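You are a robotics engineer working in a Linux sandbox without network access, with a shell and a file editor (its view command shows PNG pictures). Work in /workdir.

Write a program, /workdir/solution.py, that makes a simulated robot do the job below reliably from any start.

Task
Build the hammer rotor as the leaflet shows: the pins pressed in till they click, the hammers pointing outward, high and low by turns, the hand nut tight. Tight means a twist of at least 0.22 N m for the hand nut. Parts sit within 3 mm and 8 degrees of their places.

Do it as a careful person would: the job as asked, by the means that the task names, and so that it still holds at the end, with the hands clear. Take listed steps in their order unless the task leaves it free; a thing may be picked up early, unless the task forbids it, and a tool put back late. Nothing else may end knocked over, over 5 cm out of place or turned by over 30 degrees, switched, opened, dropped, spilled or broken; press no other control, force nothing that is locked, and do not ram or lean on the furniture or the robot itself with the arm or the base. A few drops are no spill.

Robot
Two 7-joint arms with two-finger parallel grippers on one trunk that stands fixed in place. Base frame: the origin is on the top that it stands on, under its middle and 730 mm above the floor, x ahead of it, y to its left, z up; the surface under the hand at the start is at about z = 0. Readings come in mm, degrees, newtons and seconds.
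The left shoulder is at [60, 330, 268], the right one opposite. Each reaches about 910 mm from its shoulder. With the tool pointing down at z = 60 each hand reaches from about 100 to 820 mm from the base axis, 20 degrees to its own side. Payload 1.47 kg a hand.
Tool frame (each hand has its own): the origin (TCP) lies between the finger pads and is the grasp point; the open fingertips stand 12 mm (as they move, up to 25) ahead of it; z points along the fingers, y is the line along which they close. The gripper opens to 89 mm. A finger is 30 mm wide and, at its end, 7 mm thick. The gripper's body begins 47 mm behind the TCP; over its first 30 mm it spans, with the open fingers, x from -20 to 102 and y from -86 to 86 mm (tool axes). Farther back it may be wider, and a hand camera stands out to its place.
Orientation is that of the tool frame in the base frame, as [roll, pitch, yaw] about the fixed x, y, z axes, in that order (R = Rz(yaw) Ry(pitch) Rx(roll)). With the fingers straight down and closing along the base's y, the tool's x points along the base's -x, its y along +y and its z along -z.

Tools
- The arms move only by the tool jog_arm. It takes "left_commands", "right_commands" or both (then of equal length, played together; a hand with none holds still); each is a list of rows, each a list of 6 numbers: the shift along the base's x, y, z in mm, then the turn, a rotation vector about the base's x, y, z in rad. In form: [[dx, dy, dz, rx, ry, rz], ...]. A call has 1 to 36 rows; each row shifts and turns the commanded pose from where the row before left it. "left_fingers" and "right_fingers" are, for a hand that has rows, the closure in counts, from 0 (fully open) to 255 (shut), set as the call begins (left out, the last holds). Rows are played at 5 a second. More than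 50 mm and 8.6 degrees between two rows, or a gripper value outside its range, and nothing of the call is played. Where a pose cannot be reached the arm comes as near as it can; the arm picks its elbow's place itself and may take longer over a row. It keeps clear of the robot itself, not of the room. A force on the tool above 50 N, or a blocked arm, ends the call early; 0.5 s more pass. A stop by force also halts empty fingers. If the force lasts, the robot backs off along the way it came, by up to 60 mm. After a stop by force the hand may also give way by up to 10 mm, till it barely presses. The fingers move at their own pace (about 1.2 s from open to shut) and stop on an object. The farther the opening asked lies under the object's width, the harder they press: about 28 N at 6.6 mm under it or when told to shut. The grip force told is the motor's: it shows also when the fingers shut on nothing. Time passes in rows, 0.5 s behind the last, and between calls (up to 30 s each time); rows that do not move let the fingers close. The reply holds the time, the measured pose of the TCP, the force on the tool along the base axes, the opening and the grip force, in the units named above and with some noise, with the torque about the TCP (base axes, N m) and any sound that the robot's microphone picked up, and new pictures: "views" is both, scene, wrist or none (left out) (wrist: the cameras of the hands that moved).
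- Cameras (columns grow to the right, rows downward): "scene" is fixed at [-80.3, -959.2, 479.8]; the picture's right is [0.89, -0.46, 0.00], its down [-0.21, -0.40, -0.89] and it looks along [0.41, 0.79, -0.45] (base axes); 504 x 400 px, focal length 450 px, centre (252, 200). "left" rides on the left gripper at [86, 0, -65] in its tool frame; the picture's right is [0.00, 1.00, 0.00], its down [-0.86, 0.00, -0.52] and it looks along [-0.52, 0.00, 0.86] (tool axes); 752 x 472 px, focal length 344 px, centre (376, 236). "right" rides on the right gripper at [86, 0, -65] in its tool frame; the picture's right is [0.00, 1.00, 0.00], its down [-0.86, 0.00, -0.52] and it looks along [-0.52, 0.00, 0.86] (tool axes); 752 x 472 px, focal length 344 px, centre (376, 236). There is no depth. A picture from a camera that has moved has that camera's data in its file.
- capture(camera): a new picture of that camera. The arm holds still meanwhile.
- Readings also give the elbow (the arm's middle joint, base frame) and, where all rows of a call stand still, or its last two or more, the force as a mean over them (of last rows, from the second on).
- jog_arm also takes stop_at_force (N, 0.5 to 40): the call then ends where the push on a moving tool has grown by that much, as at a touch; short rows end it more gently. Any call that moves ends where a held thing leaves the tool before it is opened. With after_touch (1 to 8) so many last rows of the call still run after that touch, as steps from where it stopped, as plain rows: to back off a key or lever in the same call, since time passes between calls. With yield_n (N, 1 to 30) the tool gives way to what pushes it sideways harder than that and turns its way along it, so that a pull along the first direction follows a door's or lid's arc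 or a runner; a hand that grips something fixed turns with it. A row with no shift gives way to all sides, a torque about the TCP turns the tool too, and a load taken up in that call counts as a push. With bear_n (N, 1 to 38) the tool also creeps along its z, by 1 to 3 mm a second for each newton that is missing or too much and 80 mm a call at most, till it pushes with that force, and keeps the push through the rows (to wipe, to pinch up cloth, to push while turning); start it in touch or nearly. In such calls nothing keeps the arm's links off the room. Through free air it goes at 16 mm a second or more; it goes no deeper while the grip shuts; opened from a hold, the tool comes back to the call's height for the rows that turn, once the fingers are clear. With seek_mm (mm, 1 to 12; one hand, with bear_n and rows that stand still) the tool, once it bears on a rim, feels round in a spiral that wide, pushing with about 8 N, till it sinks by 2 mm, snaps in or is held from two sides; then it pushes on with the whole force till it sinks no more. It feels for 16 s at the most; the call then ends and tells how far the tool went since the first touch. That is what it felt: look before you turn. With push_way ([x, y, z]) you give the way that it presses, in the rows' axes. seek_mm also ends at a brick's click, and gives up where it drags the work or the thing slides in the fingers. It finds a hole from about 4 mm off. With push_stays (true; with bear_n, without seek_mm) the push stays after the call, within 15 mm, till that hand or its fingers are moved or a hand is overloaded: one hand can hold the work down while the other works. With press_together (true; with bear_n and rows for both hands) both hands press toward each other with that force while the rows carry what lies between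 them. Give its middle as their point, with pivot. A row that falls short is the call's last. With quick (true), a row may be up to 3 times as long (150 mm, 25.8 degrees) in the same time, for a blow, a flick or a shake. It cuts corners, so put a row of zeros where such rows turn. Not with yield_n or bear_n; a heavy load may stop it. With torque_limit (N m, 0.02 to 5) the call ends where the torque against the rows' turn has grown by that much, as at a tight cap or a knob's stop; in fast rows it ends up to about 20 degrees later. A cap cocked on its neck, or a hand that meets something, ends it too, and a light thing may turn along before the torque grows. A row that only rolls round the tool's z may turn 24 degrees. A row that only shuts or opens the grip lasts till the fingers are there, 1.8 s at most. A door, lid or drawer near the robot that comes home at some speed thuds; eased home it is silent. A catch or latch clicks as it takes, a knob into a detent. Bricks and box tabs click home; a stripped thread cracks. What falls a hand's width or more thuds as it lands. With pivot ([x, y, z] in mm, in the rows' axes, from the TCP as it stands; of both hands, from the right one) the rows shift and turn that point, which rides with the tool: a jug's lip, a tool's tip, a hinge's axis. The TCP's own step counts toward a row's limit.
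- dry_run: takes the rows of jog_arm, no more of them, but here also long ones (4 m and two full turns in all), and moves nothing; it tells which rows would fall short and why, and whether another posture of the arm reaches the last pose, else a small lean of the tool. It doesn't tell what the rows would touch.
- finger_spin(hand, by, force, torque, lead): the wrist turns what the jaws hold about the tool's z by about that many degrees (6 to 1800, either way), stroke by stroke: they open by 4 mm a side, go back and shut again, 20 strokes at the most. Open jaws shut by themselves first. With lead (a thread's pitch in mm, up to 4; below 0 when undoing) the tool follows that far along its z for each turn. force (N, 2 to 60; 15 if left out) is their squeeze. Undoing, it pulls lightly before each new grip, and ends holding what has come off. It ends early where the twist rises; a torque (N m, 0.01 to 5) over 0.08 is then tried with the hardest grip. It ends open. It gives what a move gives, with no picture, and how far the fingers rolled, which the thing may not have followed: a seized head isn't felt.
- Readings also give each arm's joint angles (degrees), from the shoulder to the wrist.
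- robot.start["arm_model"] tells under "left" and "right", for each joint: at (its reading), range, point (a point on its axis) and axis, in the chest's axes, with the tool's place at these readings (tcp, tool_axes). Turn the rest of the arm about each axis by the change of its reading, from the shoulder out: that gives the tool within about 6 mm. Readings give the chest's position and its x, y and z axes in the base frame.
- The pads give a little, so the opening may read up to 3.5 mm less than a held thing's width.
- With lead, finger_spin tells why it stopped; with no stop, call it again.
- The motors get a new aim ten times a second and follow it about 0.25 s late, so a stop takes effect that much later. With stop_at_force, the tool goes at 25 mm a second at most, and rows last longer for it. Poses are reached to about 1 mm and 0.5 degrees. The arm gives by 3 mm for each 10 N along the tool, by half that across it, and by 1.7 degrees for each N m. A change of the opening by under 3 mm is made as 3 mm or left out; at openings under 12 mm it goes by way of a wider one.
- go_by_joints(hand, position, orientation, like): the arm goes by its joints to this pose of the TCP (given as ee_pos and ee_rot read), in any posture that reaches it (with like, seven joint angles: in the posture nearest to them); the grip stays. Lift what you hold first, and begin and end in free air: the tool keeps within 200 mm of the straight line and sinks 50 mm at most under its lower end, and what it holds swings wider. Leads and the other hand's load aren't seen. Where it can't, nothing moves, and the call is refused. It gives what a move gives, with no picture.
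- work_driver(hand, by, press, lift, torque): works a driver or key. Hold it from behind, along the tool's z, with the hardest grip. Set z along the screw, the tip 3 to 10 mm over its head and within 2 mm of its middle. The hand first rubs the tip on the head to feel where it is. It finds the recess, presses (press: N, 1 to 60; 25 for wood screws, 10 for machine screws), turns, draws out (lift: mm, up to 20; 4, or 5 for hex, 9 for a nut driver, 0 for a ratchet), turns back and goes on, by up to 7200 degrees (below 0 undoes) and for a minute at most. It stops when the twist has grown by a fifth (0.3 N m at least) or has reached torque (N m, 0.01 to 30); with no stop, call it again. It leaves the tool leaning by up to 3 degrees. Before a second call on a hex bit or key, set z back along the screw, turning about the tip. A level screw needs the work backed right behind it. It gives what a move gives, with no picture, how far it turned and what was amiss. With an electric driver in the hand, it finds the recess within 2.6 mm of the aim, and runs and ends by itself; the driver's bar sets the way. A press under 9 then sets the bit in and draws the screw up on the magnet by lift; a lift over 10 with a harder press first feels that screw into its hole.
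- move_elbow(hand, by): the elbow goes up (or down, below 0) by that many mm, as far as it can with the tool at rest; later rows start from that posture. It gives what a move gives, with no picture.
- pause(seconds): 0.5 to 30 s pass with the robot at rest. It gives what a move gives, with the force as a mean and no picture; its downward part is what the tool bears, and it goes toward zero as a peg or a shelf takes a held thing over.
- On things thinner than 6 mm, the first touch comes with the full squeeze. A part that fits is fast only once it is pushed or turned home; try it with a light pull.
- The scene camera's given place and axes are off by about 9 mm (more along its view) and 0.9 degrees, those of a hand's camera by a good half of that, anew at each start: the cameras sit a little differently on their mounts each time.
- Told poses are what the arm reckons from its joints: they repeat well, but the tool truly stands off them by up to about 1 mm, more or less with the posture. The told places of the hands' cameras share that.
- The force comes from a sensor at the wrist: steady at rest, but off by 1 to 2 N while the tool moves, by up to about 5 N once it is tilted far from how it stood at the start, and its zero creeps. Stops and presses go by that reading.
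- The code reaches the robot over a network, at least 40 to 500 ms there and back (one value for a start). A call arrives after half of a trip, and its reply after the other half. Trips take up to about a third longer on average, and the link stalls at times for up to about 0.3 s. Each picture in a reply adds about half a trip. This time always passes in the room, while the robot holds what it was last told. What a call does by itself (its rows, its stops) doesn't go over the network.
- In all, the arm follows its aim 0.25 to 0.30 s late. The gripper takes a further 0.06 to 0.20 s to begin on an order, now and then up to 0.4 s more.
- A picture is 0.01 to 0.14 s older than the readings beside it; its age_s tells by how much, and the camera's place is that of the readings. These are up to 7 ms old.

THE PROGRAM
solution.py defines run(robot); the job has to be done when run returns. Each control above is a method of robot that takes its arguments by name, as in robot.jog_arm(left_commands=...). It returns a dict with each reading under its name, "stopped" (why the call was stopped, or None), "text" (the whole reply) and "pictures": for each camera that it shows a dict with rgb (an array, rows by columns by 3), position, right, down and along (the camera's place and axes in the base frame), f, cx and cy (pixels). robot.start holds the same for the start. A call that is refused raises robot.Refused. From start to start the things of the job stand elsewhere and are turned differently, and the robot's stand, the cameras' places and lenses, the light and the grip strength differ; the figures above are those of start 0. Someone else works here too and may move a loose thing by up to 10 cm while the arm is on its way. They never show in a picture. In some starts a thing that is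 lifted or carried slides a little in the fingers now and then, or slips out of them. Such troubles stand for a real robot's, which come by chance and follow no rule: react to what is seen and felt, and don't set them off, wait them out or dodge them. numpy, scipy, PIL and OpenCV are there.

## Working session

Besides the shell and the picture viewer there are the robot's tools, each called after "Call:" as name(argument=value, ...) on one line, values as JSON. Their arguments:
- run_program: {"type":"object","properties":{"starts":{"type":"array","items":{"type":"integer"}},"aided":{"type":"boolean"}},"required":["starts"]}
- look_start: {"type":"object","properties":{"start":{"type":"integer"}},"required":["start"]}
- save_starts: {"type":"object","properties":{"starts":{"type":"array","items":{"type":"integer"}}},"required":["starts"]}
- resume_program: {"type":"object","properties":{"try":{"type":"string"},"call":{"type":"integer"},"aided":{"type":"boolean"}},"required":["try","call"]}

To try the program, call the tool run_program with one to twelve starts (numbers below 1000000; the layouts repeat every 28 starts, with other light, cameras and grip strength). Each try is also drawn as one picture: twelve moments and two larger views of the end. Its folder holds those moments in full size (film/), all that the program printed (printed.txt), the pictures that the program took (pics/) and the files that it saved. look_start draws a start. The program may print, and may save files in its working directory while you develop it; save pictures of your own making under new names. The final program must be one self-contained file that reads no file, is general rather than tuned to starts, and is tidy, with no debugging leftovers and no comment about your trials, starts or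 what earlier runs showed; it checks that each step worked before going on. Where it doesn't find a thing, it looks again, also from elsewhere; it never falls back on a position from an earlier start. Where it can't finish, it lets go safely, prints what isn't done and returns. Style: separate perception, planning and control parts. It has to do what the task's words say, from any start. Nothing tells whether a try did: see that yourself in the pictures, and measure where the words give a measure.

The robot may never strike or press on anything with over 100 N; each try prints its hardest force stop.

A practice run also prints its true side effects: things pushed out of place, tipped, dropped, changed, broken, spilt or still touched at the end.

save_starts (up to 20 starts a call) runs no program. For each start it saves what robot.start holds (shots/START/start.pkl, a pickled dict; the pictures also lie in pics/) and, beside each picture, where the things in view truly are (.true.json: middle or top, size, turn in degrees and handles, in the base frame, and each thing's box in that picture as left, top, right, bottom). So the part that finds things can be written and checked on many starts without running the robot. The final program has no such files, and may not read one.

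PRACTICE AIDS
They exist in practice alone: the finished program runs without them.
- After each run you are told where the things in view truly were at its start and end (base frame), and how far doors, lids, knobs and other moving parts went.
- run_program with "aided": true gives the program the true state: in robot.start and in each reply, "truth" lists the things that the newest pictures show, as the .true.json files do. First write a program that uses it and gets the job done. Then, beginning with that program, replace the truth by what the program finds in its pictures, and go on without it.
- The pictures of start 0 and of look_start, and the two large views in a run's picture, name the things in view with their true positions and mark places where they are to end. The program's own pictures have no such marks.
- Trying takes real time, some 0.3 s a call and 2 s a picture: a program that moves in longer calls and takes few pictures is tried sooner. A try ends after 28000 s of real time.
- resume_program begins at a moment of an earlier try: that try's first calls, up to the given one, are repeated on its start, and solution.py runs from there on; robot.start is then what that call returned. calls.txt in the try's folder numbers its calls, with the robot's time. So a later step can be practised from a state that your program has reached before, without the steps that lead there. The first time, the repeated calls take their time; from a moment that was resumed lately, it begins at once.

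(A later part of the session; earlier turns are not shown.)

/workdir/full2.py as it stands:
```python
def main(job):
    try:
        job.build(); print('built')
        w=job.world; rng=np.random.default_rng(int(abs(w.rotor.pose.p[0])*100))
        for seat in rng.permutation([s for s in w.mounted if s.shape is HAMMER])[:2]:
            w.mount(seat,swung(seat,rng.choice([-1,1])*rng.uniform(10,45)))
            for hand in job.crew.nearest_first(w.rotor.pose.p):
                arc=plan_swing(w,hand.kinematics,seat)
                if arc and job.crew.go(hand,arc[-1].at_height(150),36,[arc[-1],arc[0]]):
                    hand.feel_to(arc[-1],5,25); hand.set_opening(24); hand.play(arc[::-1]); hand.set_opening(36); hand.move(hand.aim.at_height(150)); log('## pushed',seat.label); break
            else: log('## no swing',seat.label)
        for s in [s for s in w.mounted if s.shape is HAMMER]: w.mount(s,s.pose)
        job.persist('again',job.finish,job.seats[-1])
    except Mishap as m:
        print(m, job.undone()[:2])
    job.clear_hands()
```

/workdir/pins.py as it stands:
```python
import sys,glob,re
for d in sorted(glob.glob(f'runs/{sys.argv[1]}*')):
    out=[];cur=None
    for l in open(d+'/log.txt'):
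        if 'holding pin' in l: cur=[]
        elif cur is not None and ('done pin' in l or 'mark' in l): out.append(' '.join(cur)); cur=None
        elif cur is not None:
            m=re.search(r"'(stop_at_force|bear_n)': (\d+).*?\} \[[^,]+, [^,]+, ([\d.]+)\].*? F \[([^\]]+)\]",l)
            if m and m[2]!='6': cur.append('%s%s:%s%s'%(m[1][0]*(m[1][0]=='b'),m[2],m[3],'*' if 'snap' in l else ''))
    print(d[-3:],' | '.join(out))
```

Call:
run_program(starts=[142,165,159,150,152,153,154,155,156,157,158,160], aided=true)

```text
start 142: the program ran to its end; ended at 1451 s after 664 calls; force stops 0; side effects: none; picture: runs/024_start142/film.png
truly, at the start (base frame, mm): rotor hub middle [406.0, -124.0, 53.0], turned 84.0 degrees; mill hammer middle [274.0, -333.0, 19.0], turned 4.0 degrees; long spacer middle [388.0, 284.0, 23.0], turned -176.0 degrees; long spacer middle [543.0, 289.0, 10.0], turned 90.0 degrees; mill hammer middle [278.0, -389.0, 19.0], turned 1.0 degrees; short spacer middle [237.0, 280.0, 13.0], turned -170.0 degrees; short spacer middle [217.0, 153.0, 13.0], turned -117.0 degrees; mill hammer middle [282.0, -444.0, 19.0], turned 2.0 degrees; long spacer middle [365.0, 338.0, 10.0], turned 12.0 degrees; long spacer middle [489.0, 218.0, 23.0], turned -27.0 degrees; mill hammer middle [285.0, -500.0, 19.0], turned 6.0 degrees; short spacer middle [296.0, 301.0, 13.0], turned -160.0 degrees; rotor disc middle [394.0, -293.0, 20.0], turned 135.0 degrees; rotor washer middle [394.0, -479.0, 17.0], turned -86.0 degrees; hammer pin middle [450.0, 284.0, 43.0], turned -90.0 degrees; hammer pin middle [450.0, 228.0, 43.0], turned -90.0 degrees
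truly, at the end (base frame, mm): rotor hub middle [406.0, -125.0, 53.0], turned 76.0 degrees; short spacer middle [396.0, -166.0, 61.0], turned -35.0 degrees; mill hammer middle [348.0, -110.0, 32.0], turned -15.0 degrees; long spacer middle [396.0, -165.0, 33.0], turned 95.0 degrees; long spacer middle [365.0, -115.0, 52.0], turned 113.0 degrees; mill hammer middle [464.0, -141.0, 32.0], turned 163.0 degrees; short spacer middle [446.0, -135.0, 23.0], turned 124.0 degrees; short spacer middle [366.0, -114.0, 23.0], turned -29.0 degrees; mill hammer middle [422.0, -67.0, 52.0], turned 74.0 degrees; long spacer middle [447.0, -136.0, 51.0], turned 38.0 degrees; mill hammer middle [392.0, -183.0, 52.0], turned 77.0 degrees; short spacer middle [417.0, -84.0, 61.0], turned -71.0 degrees; rotor disc middle [407.0, -125.0, 79.0], turned 165.0 degrees; rotor washer middle [407.0, -125.0, 93.0], turned -42.0 degrees; hammer pin middle [396.0, -166.0, 41.0], turned -161.0 degrees; hammer pin middle [365.0, -115.0, 41.0], turned 104.0 degrees
pin 2: the left arm did not arrive: stopped in row 5 (left hand): the held thing left the tool; the commanded pose is now the measured one
lower spacer 3: the fingers closed to 0 mm instead of 20 mm
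The hand nut withstood 0.31 N m.
built

start 165: the program ran to its end; ended at 1676 s after 793 calls; force stops 0; side effects: none; picture: runs/024_start165/film.png
truly, at the start (base frame, mm): rotor hub middle [482.0, 26.0, 53.0], turned 177.0 degrees; short spacer middle [189.0, -283.0, 5.0], turned -112.0 degrees; mill hammer middle [690.0, -110.0, 19.0], turned 90.0 degrees; long spacer middle [311.0, -1.0, 23.0], turned 35.0 degrees; long spacer middle [180.0, 153.0, 23.0], turned 151.0 degrees; mill hammer middle [746.0, -110.0, 19.0], turned 87.0 degrees; short spacer middle [252.0, -102.0, 13.0], turned 52.0 degrees; short spacer middle [296.0, -103.0, 13.0], turned 179.0 degrees; mill hammer middle [802.0, -110.0, 19.0], turned 89.0 degrees; long spacer middle [111.0, 24.0, 23.0], turned -133.0 degrees; long spacer middle [114.0, 188.0, 10.0], turned -175.0 degrees; mill hammer middle [858.0, -109.0, 19.0], turned 92.0 degrees; rotor disc middle [679.0, 5.0, 20.0], turned 5.0 degrees; rotor washer middle [843.0, 1.0, 17.0], turned 0.0 degrees; hammer pin middle [130.0, 101.0, 43.0], turned 5.0 degrees; hammer pin middle [185.0, 106.0, 43.0], turned 5.0 degrees
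truly, at the end (base frame, mm): rotor hub middle [456.0, -30.0, 53.0], turned 174.0 degrees; mill hammer middle [397.0, -23.0, 32.0], turned -8.0 degrees; long spacer middle [414.0, -25.0, 51.0], turned -87.0 degrees; mill hammer middle [515.0, -36.0, 32.0], turned 175.0 degrees; short spacer middle [498.0, -34.0, 23.0], turned 94.0 degrees; short spacer middle [415.0, -25.0, 23.0], turned 36.0 degrees; mill hammer middle [462.0, 30.0, 52.0], turned -96.0 degrees; long spacer middle [451.0, -71.0, 33.0], turned 153.0 degrees; long spacer middle [498.0, -35.0, 51.0], turned 166.0 degrees; mill hammer middle [450.0, -90.0, 52.0], turned 84.0 degrees; short spacer middle [452.0, -72.0, 61.0], turned 145.0 degrees; rotor disc middle [456.0, -30.0, 79.0], turned -7.0 degrees; rotor washer middle [456.0, -30.0, 93.0], turned -16.0 degrees; hammer pin middle [498.0, -34.0, 41.0], turned 49.0 degrees; hammer pin middle [414.0, -26.0, 41.0], turned -93.0 degrees; hammer pin middle [460.0, 12.0, 41.0], turned 112.0 degrees
lower spacer 3: the right arm did not arrive: stopped in row 4 (right hand): the held thing left the tool; the commanded pose is now the measured one
hammer 4: the right arm did not arrive: stopped in row 5 (right hand): the held thing left the tool; the commanded pose is now the measured one
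The hand nut withstood 0.33 N m.
built

start 159: the program ran to its end; ended at 1788 s after 770 calls; force stops 0; side effects: none; picture: runs/024_start159/film.png
truly, at the start (base frame, mm): rotor hub middle [410.0, -100.0, 53.0], turned -107.0 degrees; mill hammer middle [230.0, -272.0, 19.0], turned 1.0 degrees; long spacer middle [460.0, 104.0, 10.0], turned 2.0 degrees; long spacer middle [489.0, 216.0, 10.0], turned -85.0 degrees; mill hammer middle [232.0, -328.0, 19.0], turned -2.0 degrees; short spacer middle [55.0, 170.0, 5.0], turned -67.0 degrees; mill hammer middle [233.0, -384.0, 19.0], turned 0.0 degrees; long spacer middle [451.0, 397.0, 10.0], turned 2.0 degrees; long spacer middle [438.0, 288.0, 23.0], turned 168.0 degrees; mill hammer middle [234.0, -440.0, 19.0], turned 3.0 degrees; rotor disc middle [407.0, -265.0, 20.0], turned 35.0 degrees; rotor washer middle [344.0, -424.0, 17.0], turned -89.0 degrees; hammer pin middle [400.0, 334.0, 43.0], turned -90.0 degrees; hammer pin middle [400.0, 278.0, 43.0], turned -90.0 degrees; hammer pin middle [400.0, 222.0, 43.0], turned -90.0 degrees; hammer pin middle [400.0, 166.0, 43.0], turned -90.0 degrees
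truly, at the end (base frame, mm): rotor hub middle [409.0, -100.0, 53.0], turned -111.0 degrees; short spacer middle [370.0, -84.0, 23.0], turned -11.0 degrees; mill hammer middle [353.0, -78.0, 32.0], turned 157.0 degrees; long spacer middle [393.0, -139.0, 33.0], turned -177.0 degrees; long spacer middle [370.0, -84.0, 51.0], turned -18.0 degrees; mill hammer middle [464.0, -121.0, 32.0], turned -21.0 degrees; short spacer middle [394.0, -139.0, 61.0], turned -151.0 degrees; mill hammer middle [430.0, -43.0, 52.0], turned 68.0 degrees; long spacer middle [448.0, -115.0, 51.0], turned 58.0 degrees; long spacer middle [424.0, -60.0, 33.0], turned -145.0 degrees; mill hammer middle [387.0, -156.0, 52.0], turned -112.0 degrees; short spacer middle [448.0, -114.0, 23.0], turned 1.0 degrees; rotor disc middle [408.0, -99.0, 79.0], turned 68.0 degrees; rotor washer middle [409.0, -99.0, 93.0], turned -31.0 degrees; hand nut middle [409.0, -100.0, 103.0], turned -79.0 degrees; hammer board middle [322.0, -354.0, 8.0], turned -89.0 degrees
lower spacer 4: the hand cannot bring it to its seat
lower spacer 3: the fingers closed to 0 mm instead of 20 mm
The hand nut withstood 0.32 N m.
built

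start 150: the program ran to its end; ended at 1211 s after 496 calls; force stops 0; side effects: none; picture: runs/024_start150/film.png
truly, at the start (base frame, mm): rotor hub middle [378.0, -123.0, 53.0], turned -67.0 degrees; short spacer middle [217.0, 185.0, 13.0], turned 19.0 degrees; mill hammer middle [219.0, -397.0, 19.0], turned 10.0 degrees; long spacer middle [330.0, 231.0, 23.0], turned -120.0 degrees; long spacer middle [495.0, 74.0, 23.0], turned -11.0 degrees; mill hammer middle [229.0, -452.0, 19.0], turned 7.0 degrees; short spacer middle [291.0, 47.0, 13.0], turned 37.0 degrees; short spacer middle [209.0, 68.0, 10.0], turned 130.0 degrees; mill hammer middle [239.0, -507.0, 19.0], turned 9.0 degrees; long spacer middle [412.0, 247.0, 23.0], turned -164.0 degrees; long spacer middle [407.0, 185.0, 23.0], turned 67.0 degrees; mill hammer middle [249.0, -563.0, 19.0], turned 12.0 degrees; short spacer middle [277.0, 228.0, 13.0], turned 16.0 degrees; rotor disc middle [340.0, -399.0, 20.0], turned 111.0 degrees; rotor washer middle [355.0, -529.0, 17.0], turned -80.0 degrees; hammer pin middle [450.0, 234.0, 43.0], turned -90.0 degrees
truly, at the end (base frame, mm): rotor hub middle [378.0, -123.0, 53.0], turned -69.0 degrees; short spacer middle [393.0, -162.0, 23.0], turned -111.0 degrees; mill hammer middle [357.0, -67.0, 32.0], turned 110.0 degrees; long spacer middle [363.0, -84.0, 52.0], turned -20.0 degrees; long spacer middle [417.0, -109.0, 33.0], turned -35.0 degrees; mill hammer middle [399.0, -180.0, 32.0], turned -70.0 degrees; short spacer middle [364.0, -84.0, 23.0], turned 70.0 degrees; short spacer middle [339.0, -138.0, 61.0], turned -112.0 degrees; mill hammer middle [435.0, -102.0, 52.0], turned 21.0 degrees; long spacer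 middle [393.0, -163.0, 51.0], turned 139.0 degrees; long spacer middle [339.0, -138.0, 33.0], turned -54.0 degrees; mill hammer middle [322.0, -143.0, 52.0], turned 18.0 degrees; short spacer middle [418.0, -109.0, 61.0], turned 65.0 degrees; rotor disc middle [378.0, -124.0, 79.0], turned 110.0 degrees; rotor washer middle [378.0, -123.0, 93.0], turned -15.0 degrees; hammer pin middle [393.0, -163.0, 41.0], turned -140.0 degrees
The hand nut withstood 0.43 N m.
built

start 152: the program ran to its end; ended at 1408 s after 717 calls; force stops 0; side effects: none; picture: runs/024_start152/film.png
truly, at the start (base frame, mm): rotor hub middle [409.0, -74.0, 53.0], turned -96.0 degrees; mill hammer middle [224.0, -292.0, 19.0], turned 12.0 degrees; long spacer middle [411.0, 207.0, 23.0], turned 80.0 degrees; long spacer middle [512.0, 301.0, 23.0], turned -1.0 degrees; mill hammer middle [236.0, -347.0, 19.0], turned 9.0 degrees; short spacer middle [277.0, 156.0, 13.0], turned 131.0 degrees; short spacer middle [288.0, 297.0, 13.0], turned 67.0 degrees; mill hammer middle [247.0, -402.0, 19.0], turned 10.0 degrees; long spacer middle [482.0, 401.0, 10.0], turned 179.0 degrees; long spacer middle [513.0, 167.0, 23.0], turned 38.0 degrees; mill hammer middle [258.0, -457.0, 19.0], turned 14.0 degrees; rotor disc middle [393.0, -236.0, 20.0], turned -101.0 degrees; rotor washer middle [363.0, -420.0, 17.0], turned -78.0 degrees; hammer pin middle [450.0, 334.0, 43.0], turned -90.0 degrees; hammer pin middle [450.0, 278.0, 43.0], turned -90.0 degrees; hammer pin middle [450.0, 222.0, 43.0], turned -90.0 degrees
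truly, at the end (base frame, mm): rotor hub middle [409.0, -74.0, 53.0], turned -96.0 degrees; short spacer middle [413.0, -32.0, 61.0], turned 40.0 degrees; mill hammer middle [350.0, -68.0, 32.0], turned 174.0 degrees; long spacer middle [368.0, -69.0, 51.0], turned -168.0 degrees; mill hammer middle [469.0, -79.0, 32.0], turned -3.0 degrees; short spacer middle [368.0, -69.0, 23.0], turned 6.0 degrees; short spacer middle [451.0, -78.0, 23.0], turned 60.0 degrees; mill hammer middle [415.0, -14.0, 52.0], turned 85.0 degrees; long spacer middle [451.0, -78.0, 51.0], turned -165.0 degrees; long spacer middle [414.0, -32.0, 33.0], turned 85.0 degrees; mill hammer middle [404.0, -134.0, 52.0], turned 86.0 degrees; short spacer middle [405.0, -116.0, 61.0], turned 160.0 degrees; rotor disc middle [410.0, -74.0, 79.0], turned -96.0 degrees; rotor washer middle [409.0, -73.0, 93.0], turned -38.0 degrees; hammer pin middle [405.0, -116.0, 41.0], turned -160.0 degrees; hammer pin middle [451.0, -78.0, 41.0], turned -49.0 degrees
pin 3: the left arm did not arrive: stopped in row 9 (left hand): the held thing left the tool; the commanded pose is now the measured one
hammer 3: the hammer did not come up in the fingers
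upper spacer 3: the left arm did not arrive: stopped in row 5 (left hand): the held thing left the tool; the commanded pose is now the measured one
The hand nut withstood 0.31 N m.
built

start 153: the program ran to its end; ended at 1496 s after 683 calls; force stops 0; side effects: none; picture: runs/024_start153/film.png
truly, at the start (base frame, mm): rotor hub middle [444.0, -95.0, 53.0], turned 149.0 degrees; short spacer middle [195.0, 359.0, 5.0], turned -145.0 degrees; mill hammer middle [289.0, -267.0, 19.0], turned -13.0 degrees; long spacer middle [398.0, 331.0, 23.0], turned 99.0 degrees; long spacer middle [401.0, 154.0, 23.0], turned 112.0 degrees; mill hammer middle [276.0, -322.0, 19.0], turned -16.0 degrees; short spacer middle [118.0, 121.0, 5.0], turned 12.0 degrees; mill hammer middle [264.0, -377.0, 19.0], turned -14.0 degrees; long spacer middle [509.0, 258.0, 23.0], turned -170.0 degrees; long spacer middle [386.0, 264.0, 23.0], turned 42.0 degrees; mill hammer middle [252.0, -431.0, 19.0], turned -11.0 degrees; short spacer middle [91.0, 180.0, 5.0], turned 20.0 degrees; rotor disc middle [441.0, -322.0, 20.0], turned 4.0 degrees; rotor washer middle [362.0, -442.0, 17.0], turned -103.0 degrees; hammer pin middle [450.0, 334.0, 43.0], turned -90.0 degrees; hammer pin middle [450.0, 278.0, 43.0], turned -90.0 degrees
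truly, at the end (base frame, mm): rotor hub middle [444.0, -96.0, 53.0], turned 149.0 degrees; short spacer middle [480.0, -118.0, 23.0], turned -176.0 degrees; mill hammer middle [393.0, -65.0, 32.0], turned -31.0 degrees; long spacer middle [481.0, -118.0, 52.0], turned 52.0 degrees; long spacer middle [466.0, -60.0, 33.0], turned 178.0 degrees; mill hammer middle [496.0, -126.0, 32.0], turned 151.0 degrees; short spacer middle [423.0, -132.0, 61.0], turned -169.0 degrees; short spacer middle [408.0, -75.0, 23.0], turned 63.0 degrees; mill hammer middle [475.0, -44.0, 52.0], turned -121.0 degrees; long spacer middle [423.0, -132.0, 33.0], turned 94.0 degrees; long spacer middle [408.0, -74.0, 52.0], turned -129.0 degrees; mill hammer middle [414.0, -148.0, 52.0], turned 61.0 degrees; short spacer middle [466.0, -60.0, 61.0], turned 31.0 degrees; rotor disc middle [444.0, -97.0, 79.0], turned 59.0 degrees; rotor washer middle [444.0, -96.0, 93.0], turned -57.0 degrees; hammer pin middle [480.0, -118.0, 42.0], turned -143.0 degrees
lower spacer 4: the right arm did not arrive: stopped in row 9 (right hand): the held thing left the tool; the commanded pose is now the measured one
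rotor disc: the right arm did not arrive: stopped in row 7 (right hand): the held thing left the tool; the commanded pose is now the measured one
The hand nut withstood 0.31 N m.
built

start 154: the program ran to its end; ended at 1229 s after 588 calls; force stops 0; side effects: none; picture: runs/024_start154/film.png
truly, at the start (base frame, mm): rotor hub middle [440.0, -74.0, 53.0], turned 45.0 degrees; short spacer middle [236.0, 296.0, 13.0], turned -78.0 degrees; mill hammer middle [271.0, -267.0, 19.0], turned 1.0 degrees; long spacer middle [343.0, 203.0, 23.0], turned 45.0 degrees; long spacer middle [545.0, 144.0, 10.0], turned -89.0 degrees; mill hammer middle [272.0, -323.0, 19.0], turned -2.0 degrees; short spacer middle [126.0, 140.0, 5.0], turned 165.0 degrees; mill hammer middle [273.0, -379.0, 19.0], turned -1.0 degrees; long spacer middle [378.0, 403.0, 10.0], turned -4.0 degrees; long spacer middle [402.0, 168.0, 23.0], turned -144.0 degrees; mill hammer middle [275.0, -435.0, 19.0], turned 3.0 degrees; short spacer middle [306.0, 376.0, 10.0], turned -115.0 degrees; rotor disc middle [438.0, -256.0, 20.0], turned 130.0 degrees; rotor washer middle [384.0, -418.0, 17.0], turned -89.0 degrees; hammer pin middle [450.0, 334.0, 43.0], turned -90.0 degrees; hammer pin middle [450.0, 278.0, 43.0], turned -90.0 degrees
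truly, at the end (base frame, mm): rotor hub middle [441.0, -76.0, 53.0], turned 38.0 degrees; short spacer middle [466.0, -109.0, 23.0], turned 178.0 degrees; mill hammer middle [405.0, -28.0, 32.0], turned -53.0 degrees; long spacer middle [408.0, -102.0, 33.0], turned -58.0 degrees; long spacer middle [415.0, -42.0, 51.0], turned -6.0 degrees; mill hammer middle [477.0, -124.0, 32.0], turned 125.0 degrees; short spacer middle [408.0, -102.0, 61.0], turned -40.0 degrees; short spacer middle [416.0, -43.0, 23.0], turned -144.0 degrees; mill hammer middle [490.0, -40.0, 52.0], turned 35.0 degrees; long spacer middle [467.0, -109.0, 51.0], turned -20.0 degrees; mill hammer middle [394.0, -113.0, 52.0], turned 38.0 degrees; short spacer middle [475.0, -50.0, 61.0], turned -71.0 degrees; rotor disc middle [441.0, -76.0, 79.0], turned 127.0 degrees; rotor washer middle [441.0, -76.0, 93.0], turned -53.0 degrees; hammer pin middle [467.0, -109.0, 41.0], turned -131.0 degrees; hammer pin middle [415.0, -42.0, 41.0], turned 95.0 degrees
upper spacer 1: the fingers closed to 0 mm instead of 20 mm
The hand nut withstood 0.36 N m.
built

start 155: the program ran to its end; ended at 1169 s after 549 calls; force stops 0; side effects: none; picture: runs/024_start155/film.png
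truly, at the start (base frame, mm): rotor hub middle [379.0, -170.0, 53.0], turned -38.0 degrees; short spacer middle [225.0, 256.0, 13.0], turned -8.0 degrees; mill hammer middle [284.0, -333.0, 19.0], turned -8.0 degrees; long spacer middle [496.0, 233.0, 23.0], turned -26.0 degrees; long spacer middle [538.0, 67.0, 10.0], turned -91.0 degrees; mill hammer middle [275.0, -388.0, 19.0], turned -11.0 degrees; short spacer middle [180.0, 122.0, 5.0], turned 15.0 degrees; short spacer middle [283.0, 257.0, 13.0], turned 93.0 degrees; mill hammer middle [267.0, -444.0, 19.0], turned -10.0 degrees; long spacer middle [360.0, 214.0, 23.0], turned 165.0 degrees; long spacer middle [326.0, 257.0, 23.0], turned -137.0 degrees; mill hammer middle [259.0, -499.0, 19.0], turned -6.0 degrees; short spacer middle [118.0, 186.0, 5.0], turned -94.0 degrees; rotor disc middle [437.0, -339.0, 20.0], turned 25.0 degrees; rotor washer middle [370.0, -501.0, 17.0], turned -98.0 degrees; hammer pin middle [450.0, 234.0, 43.0], turned -90.0 degrees
truly, at the end (base frame, mm): rotor hub middle [378.0, -170.0, 53.0], turned -44.0 degrees; mill hammer middle [335.0, -129.0, 32.0], turned -44.0 degrees; long spacer middle [348.0, -201.0, 33.0], turned -119.0 degrees; long spacer middle [408.0, -199.0, 51.0], turned 133.0 degrees; mill hammer middle [421.0, -211.0, 32.0], turned 138.0 degrees; short spacer middle [408.0, -199.0, 23.0], turned 23.0 degrees; mill hammer middle [419.0, -127.0, 52.0], turned 46.0 degrees; mill hammer middle [336.0, -214.0, 52.0], turned 47.0 degrees; short spacer middle [348.0, -201.0, 61.0], turned -144.0 degrees; rotor disc middle [377.0, -170.0, 79.0], turned 46.0 degrees; rotor washer middle [377.0, -170.0, 93.0], turned -82.0 degrees; hand nut middle [378.0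, -170.0, 103.0], turned -79.0 degrees; hammer board middle [361.0, -429.0, 8.0], turned -98.0 degrees
The hand nut withstood 0.34 N m.
built

start 156: the program ran to its end; ended at 1449 s after 676 calls; force stops 0; side effects: none; picture: runs/024_start156/film.png
truly, at the start (base frame, mm): rotor hub middle [350.0, -272.0, 53.0], turned -104.0 degrees; short spacer middle [141.0, -1.0, 5.0], turned -92.0 degrees; mill hammer middle [237.0, -489.0, 19.0], turned 0.0 degrees; long spacer middle [346.0, -67.0, 23.0], turned -84.0 degrees; long spacer middle [351.0, 168.0, 23.0], turned -66.0 degrees; mill hammer middle [237.0, -545.0, 19.0], turned -3.0 degrees; short spacer middle [188.0, 20.0, 5.0], turned -43.0 degrees; short spacer middle [299.0, 101.0, 13.0], turned -115.0 degrees; mill hammer middle [237.0, -601.0, 19.0], turned -2.0 degrees; long spacer middle [541.0, 151.0, 10.0], turned 87.0 degrees; long spacer middle [505.0, 24.0, 23.0], turned 48.0 degrees; mill hammer middle [237.0, -657.0, 19.0], turned 2.0 degrees; short spacer middle [264.0, -83.0, 10.0], turned -8.0 degrees; rotor disc middle [362.0, -534.0, 20.0], turned 58.0 degrees; rotor washer middle [347.0, -643.0, 17.0], turned -90.0 degrees; hammer pin middle [450.0, 134.0, 43.0], turned -90.0 degrees
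truly, at the end (base frame, mm): rotor hub middle [351.0, -270.0, 53.0], turned -113.0 degrees; short spacer middle [390.0, -286.0, 23.0], turned 176.0 degrees; mill hammer middle [296.0, -247.0, 32.0], turned -23.0 degrees; long spacer middle [368.0, -231.0, 33.0], turned -83.0 degrees; long spacer middle [335.0, -309.0, 33.0], turned 140.0 degrees; mill hammer middle [407.0, -293.0, 32.0], turned -21.0 degrees; short spacer middle [313.0, -254.0, 23.0], turned 76.0 degrees; short spacer middle [368.0, -231.0, 61.0], turned -103.0 degrees; mill hammer middle [375.0, -214.0, 52.0], turned 68.0 degrees; long spacer middle [390.0, -286.0, 52.0], turned 73.0 degrees; long spacer middle [312.0, -253.0, 51.0], turned -99.0 degrees; mill hammer middle [329.0, -326.0, 52.0], turned 69.0 degrees; short spacer middle [335.0, -309.0, 61.0], turned 136.0 degrees; rotor disc middle [352.0, -270.0, 79.0], turned 67.0 degrees; rotor washer middle [352.0, -270.0, 93.0], turned -32.0 degrees; hammer pin middle [390.0, -287.0, 41.0], turned -153.0 degrees
lower spacer 3: the right arm did not arrive: stopped in row 4 (right hand): the held thing left the tool; the commanded pose is now the measured one
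rotor disc: the right arm did not arrive: stopped in row 5 (right hand): the held thing left the tool; the commanded pose is now the measured one
The hand nut withstood 0.42 N m.
built

start 157: the program ran to its end; ended at 1105 s after 480 calls; force stops 0; side effects: none; picture: runs/024_start157/film.png
truly, at the start (base frame, mm): rotor hub middle [419.0, -51.0, 53.0], turned -7.0 degrees; short spacer middle [206.0, 153.0, 13.0], turned 100.0 degrees; mill hammer middle [260.0, -233.0, 19.0], turned -2.0 degrees; long spacer middle [448.0, 123.0, 23.0], turned 47.0 degrees; long spacer middle [361.0, 203.0, 23.0], turned 65.0 degrees; mill hammer middle [258.0, -289.0, 19.0], turned -5.0 degrees; short spacer middle [259.0, 192.0, 13.0], turned -60.0 degrees; short spacer middle [208.0, 207.0, 13.0], turned -166.0 degrees; mill hammer middle [256.0, -345.0, 19.0], turned -4.0 degrees; long spacer middle [364.0, 338.0, 23.0], turned -25.0 degrees; long spacer middle [472.0, 191.0, 23.0], turned -14.0 degrees; mill hammer middle [254.0, -401.0, 19.0], turned 0.0 degrees; short spacer middle [210.0, 281.0, 13.0], turned 168.0 degrees; rotor disc middle [434.0, -220.0, 20.0], turned -29.0 degrees; rotor washer middle [364.0, -391.0, 17.0], turned -92.0 degrees; hammer pin middle [415.0, 305.0, 43.0], turned -90.0 degrees
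truly, at the end (base frame, mm): rotor hub middle [419.0, -52.0, 53.0], turned -15.0 degrees; short spacer middle [459.0, -63.0, 23.0], turned 115.0 degrees; mill hammer middle [361.0, -37.0, 32.0], turned -14.0 degrees; long spacer middle [430.0, -11.0, 33.0], turned 130.0 degrees; long spacer middle [378.0, -41.0, 51.0], turned -95.0 degrees; mill hammer middle [476.0, -68.0, 32.0], turned -14.0 degrees; short spacer middle [378.0, -41.0, 23.0], turned 153.0 degrees; mill hammer middle [434.0, 7.0, 52.0], turned 75.0 degrees; long spacer middle [459.0, -63.0, 51.0], turned -66.0 degrees; long spacer middle [408.0, -92.0, 33.0], turned -82.0 degrees; mill hammer middle [403.0, -110.0, 52.0], turned -105.0 degrees; short spacer middle [407.0, -92.0, 61.0], turned -7.0 degrees; rotor disc middle [418.0, -52.0, 79.0], turned -15.0 degrees; rotor washer middle [418.0, -52.0, 93.0], turned -56.0 degrees; hammer pin middle [459.0, -63.0, 41.0], turned -140.0 degrees; hammer pin middle [407.0, -92.0, 41.0], turned -165.0 degrees
The hand nut withstood 0.38 N m.
built

start 158: the program ran to its end; ended at 1355 s after 605 calls; force stops 0; side effects: none; picture: runs/024_start158/film.png
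truly, at the start (base frame, mm): rotor hub middle [448.0, -25.0, 53.0], turned 123.0 degrees; short spacer middle [307.0, 125.0, 10.0], turned -178.0 degrees; mill hammer middle [252.0, -270.0, 19.0], turned 1.0 degrees; long spacer middle [494.0, 105.0, 10.0], turned -180.0 degrees; long spacer middle [345.0, 205.0, 23.0], turned -24.0 degrees; mill hammer middle [254.0, -326.0, 19.0], turned -1.0 degrees; short spacer middle [287.0, 434.0, 5.0], turned 95.0 degrees; short spacer middle [209.0, 319.0, 10.0], turned 23.0 degrees; mill hammer middle [255.0, -381.0, 19.0], turned 0.0 degrees; long spacer middle [426.0, 111.0, 10.0], turned 2.0 degrees; long spacer middle [494.0, 320.0, 23.0], turned -61.0 degrees; mill hammer middle [257.0, -437.0, 19.0], turned 3.0 degrees; short spacer middle [225.0, 161.0, 13.0], turned -54.0 degrees; rotor disc middle [440.0, -250.0, 20.0], turned -108.0 degrees; rotor washer middle [366.0, -421.0, 17.0], turned -89.0 degrees; hammer pin middle [450.0, 334.0, 43.0], turned -90.0 degrees
truly, at the end (base frame, mm): rotor hub middle [448.0, -24.0, 53.0], turned 120.0 degrees; short spacer middle [485.0, -2.0, 61.0], turned -143.0 degrees; mill hammer middle [419.0, 28.0, 32.0], turned 121.0 degrees; long spacer middle [427.0, 13.0, 51.0], turned -78.0 degrees; long spacer middle [485.0, -3.0, 33.0], turned 9.0 degrees; mill hammer middle [478.0, -76.0, 32.0], turned -60.0 degrees; short spacer middle [469.0, -60.0, 23.0], turned 27.0 degrees; short spacer middle [412.0, -44.0, 61.0], turned 49.0 degrees; mill hammer middle [501.0, 7.0, 52.0], turned 31.0 degrees; long spacer middle [469.0, -60.0, 51.0], turned -168.0 degrees; long spacer middle [412.0, -45.0, 33.0], turned -169.0 degrees; mill hammer middle [396.0, -53.0, 52.0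], turned 30.0 degrees; rotor disc middle [449.0, -23.0, 79.0], turned -60.0 degrees; rotor washer middle [449.0, -24.0, 93.0], turned -38.0 degrees; hammer pin middle [469.0, -60.0, 41.0], turned -154.0 degrees; hammer pin middle [427.0, 13.0, 41.0], turned 2.0 degrees
upper spacer 4: the left arm did not arrive: stopped in row 10 (left hand): the held thing left the tool; the commanded pose is now the measured one
The hand nut withstood 0.35 N m.
built

start 160: the program ran to its end; ended at 878 s after 455 calls; force stops 0; side effects: none; picture: runs/024_start160/film.png
truly, at the start (base frame, mm): rotor hub middle [360.0, -93.0, 53.0], turned -102.0 degrees; short spacer middle [228.0, 313.0, 13.0], turned 105.0 degrees; mill hammer middle [233.0, -301.0, 19.0], turned 5.0 degrees; long spacer middle [545.0, 92.0, 10.0], turned -96.0 degrees; long spacer middle [381.0, 163.0, 23.0], turned 83.0 degrees; mill hammer middle [238.0, -356.0, 19.0], turned 2.0 degrees; short spacer middle [96.0, 180.0, 5.0], turned -155.0 degrees; short spacer middle [224.0, 235.0, 13.0], turned 124.0 degrees; mill hammer middle [243.0, -412.0, 19.0], turned 4.0 degrees; long spacer middle [507.0, 247.0, 23.0], turned -179.0 degrees; long spacer middle [382.0, 259.0, 23.0], turned -79.0 degrees; mill hammer middle [248.0, -468.0, 19.0], turned 7.0 degrees; short spacer middle [173.0, 75.0, 5.0], turned -128.0 degrees; rotor disc middle [414.0, -276.0, 20.0], turned -64.0 degrees; rotor washer middle [357.0, -444.0, 17.0], turned -85.0 degrees; hammer pin middle [450.0, 284.0, 43.0], turned -90.0 degrees
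truly, at the end (base frame, mm): rotor hub middle [360.0, -93.0, 53.0], turned -102.0 degrees; short spacer middle [371.0, -52.0, 61.0], turned 113.0 degrees; mill hammer middle [302.0, -80.0, 31.0], turned 167.0 degrees; long spacer middle [402.0, -102.0, 54.0], turned -72.0 degrees; long spacer middle [369.0, -52.0, 33.0], turned 174.0 degrees; mill hammer middle [419.0, -106.0, 31.0], turned -12.0 degrees; short spacer middle [401.0, -102.0, 23.0], turned 55.0 degrees; mill hammer middle [374.0, -34.0, 52.0], turned 77.0 degrees; long spacer middle [320.0, -84.0, 53.0], turned 16.0 degrees; long spacer middle [351.0, -134.0, 33.0], turned -147.0 degrees; mill hammer middle [348.0, -152.0, 50.0], turned 78.0 degrees; short spacer middle [320.0, -84.0, 23.0], turned 129.0 degrees; rotor disc middle [414.0, -276.0, 20.0], turned -64.0 degrees; rotor washer middle [357.0, -444.0, 17.0], turned -85.0 degrees; hammer pin middle [401.0, -102.0, 41.0], turned -104.0 degrees; hammer pin middle [351.0, -135.0, 41.0], turned -164.0 degrees
upper spacer 3: there is no room to set the short spacer down
upper spacer 3: there is no room to set the short spacer down
upper spacer 3: there is no room to set the short spacer down
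upper spacer 3: there is no room to set the short spacer down
upper spacer 3: there is no room to set the short spacer down
upper spacer 3: there is no room to set the short spacer down
upper spacer 3: there is no room to set the short spacer down
upper spacer 3: there is no room to set the short spacer down
Gave up at: upper spacer 3 ['upper spacer 3 is not on the rotor', 'rotor disc is not on the rotor']
```

```bash
cd /workdir && cp -r src src_bak4; ./lg 024_start160 | sed -n '/done upper spacer 1/,/mark.*recover/p' | cut -c1-330 | head -16; python3 pins.py 024
```

```text
== mark 340 done upper spacer 1 wall1203
341 dry_run {right 27} right hand would fall short: row 20 21 22 23 24 25 26 27 (row 20: the arm would meet the other arm; short by 13.0 mm and 6.0 degrees; no clear posture reaches the last pose from here; it does with the tool turned by [14.0 4.0 0.0] degrees about the base axes)
342 t784 {right 10} [370.8 -53.4 370.0] [-179.9 -0.1 76.9] F [0.0 0.1 0.2] T [-0.02 -0.02 -0.01] w 29.5 0.1 ez563  | 
343 t787 go_by_joints {hand: right} [250.6 -600.3 369.9] [-180.0 0.1 -55.0] F [0.0 0.1 0.0] T [-0.02 -0.03 0.0] w 29.5 0.1 ez552  | 
344 dry_run {right 23} right hand would fall short: row 18 19 20 21 22 23 (row 18: the arm would meet the other arm; short by 53.0 mm and 12.0 degrees; no clear posture reaches the last pose from here; it does with the tool turned by [14.0 4.0 0.0] degrees about the base axes)
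345 dry_run {right 27} right hand would fall short: row 20 21 22 23 24 25 26 27 (row 20: the arm would meet the other arm; short by 41.0 mm and 7.0 degrees; no clear posture reaches the last pose from here)
347 t796 {right 27 f153} [107.7 172.5 98.6] [-179.9 -14.9 135.0] F [-0.4 -0.1 0.1] T [0.01 -0.09 -0.01] w 35.6 0.0 ez484  | 
  # plan upper spacer 3 right [ 98. 181.   5.] T0 RESTAGE lean14 [-11.72   0.    22.56] cost14.3
348 t797 {right 1 views: wrist} [107.8 172.5 98.6] [-179.9 -14.9 134.9] F [-0.4 -0.1 0.1] T [0.01 -0.09 -0.01] w 35.6 0.1 ez484  | 
  # track short spacer [-1.3 -0.3  0. ] [0. 0. 0.] q0.90 n65 TRUE-est [-1.  -0.3  0. ] y-155.0 T0
349 t802 {right 18 stop_at_force: 6} [93.6 185.8 30.2] [-179.9 -14.9 134.9] F [-0.3 0.0 0.3] T [0.0 -0.09 0.0] w 35.3 0.0 ez484  | 
350 t804 {right 1 f255} [93.4 185.6 30.2] [-179.9 -14.9 134.9] F [-0.3 0.0 0.3] T [-0.02 -0.09 0.0] w 19.1 22.4 ez484  | 
351 t805 {right 4} [93.2 185.7 60.1] [-179.9 -14.9 134.9] F [-0.5 0.2 -0.1] T [-0.03 -0.1 -0.01] w 19.1 21.9 ez498  | 
## upper spacer 3: there is no room to set the short spacer down
== mark 351 recover wall1241
142 7:76.9 b9:72.9* |  | 7:75.7 b9:72.0* | 7:77.1 b9:72.5* | 7:57.5 10:51.5 b9:48.8 b12:45.7*
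150 7:83.2 10:77.1 b9:72.7* | 7:82.5 10:77.1 b9:72.1* | 7:76.4 b9:72.3* | 7:82.5 10:77.1 b9:72.5*
152 7:76.5 b9:71.8* | 7:77.4 b9:73.1* |  | 7:76.8 b9:72.8* | 7:53.7 10:52.9 b9:48.2*
153 7:78.3 b9:73.5* | 7:84.5 10:84.8 b8:77.1 b9:73.3* | 7:81.1 10:76.6 b9:72.0* | 7:77.4 b9:73.3*
154 7:83.0 10:77.5 b9:73.0* | 7:76.6 b9:72.8* | 7:77.9 b9:73.2* | 7:82.4 10:77.5 b9:72.4*
155 7:76.9 b9:73.6* | 7:83.0 10:74.6 b9:73.0* | 7:77.7 b9:72.3* | 7:77.9 b9:72.9*
156 7:76.3 b9:72.5* | 7:82.5 10:82.2 b8:73.4* | 7:76.4 b9:72.7* | 7:77.1 b9:73.1*
157 7:77.9 b9:73.1* | 7:82.6 10:77.4 b9:72.7* | 7:77.0 b9:73.1* | 7:82.5 10:77.6 b9:73.8 b12:71.2*
158 7:81.5 10:76.3 b9:71.0* | 7:84.5 10:84.0 b8:74.7 b9:71.1* | 7:77.6 b9:72.1* | 7:77.5 b9:71.0*
159 7:74.8 b9:71.6* | 7:77.3 b9:73.0* | 7:77.0 b9:72.5* | 7:77.4 b9:72.6*
160 7:82.5 10:76.7 b9:71.6* | 7:81.9 10:74.4 b9:71.1* | 7:76.5 b9:72.2* | 7:76.5 b9:72.0*
165 7:77.1 b9:73.3* | 7:82.0 10:75.8 b9:71.8* | 7:78.4 b9:73.4* | 7:78.1 b9:73.1*
```

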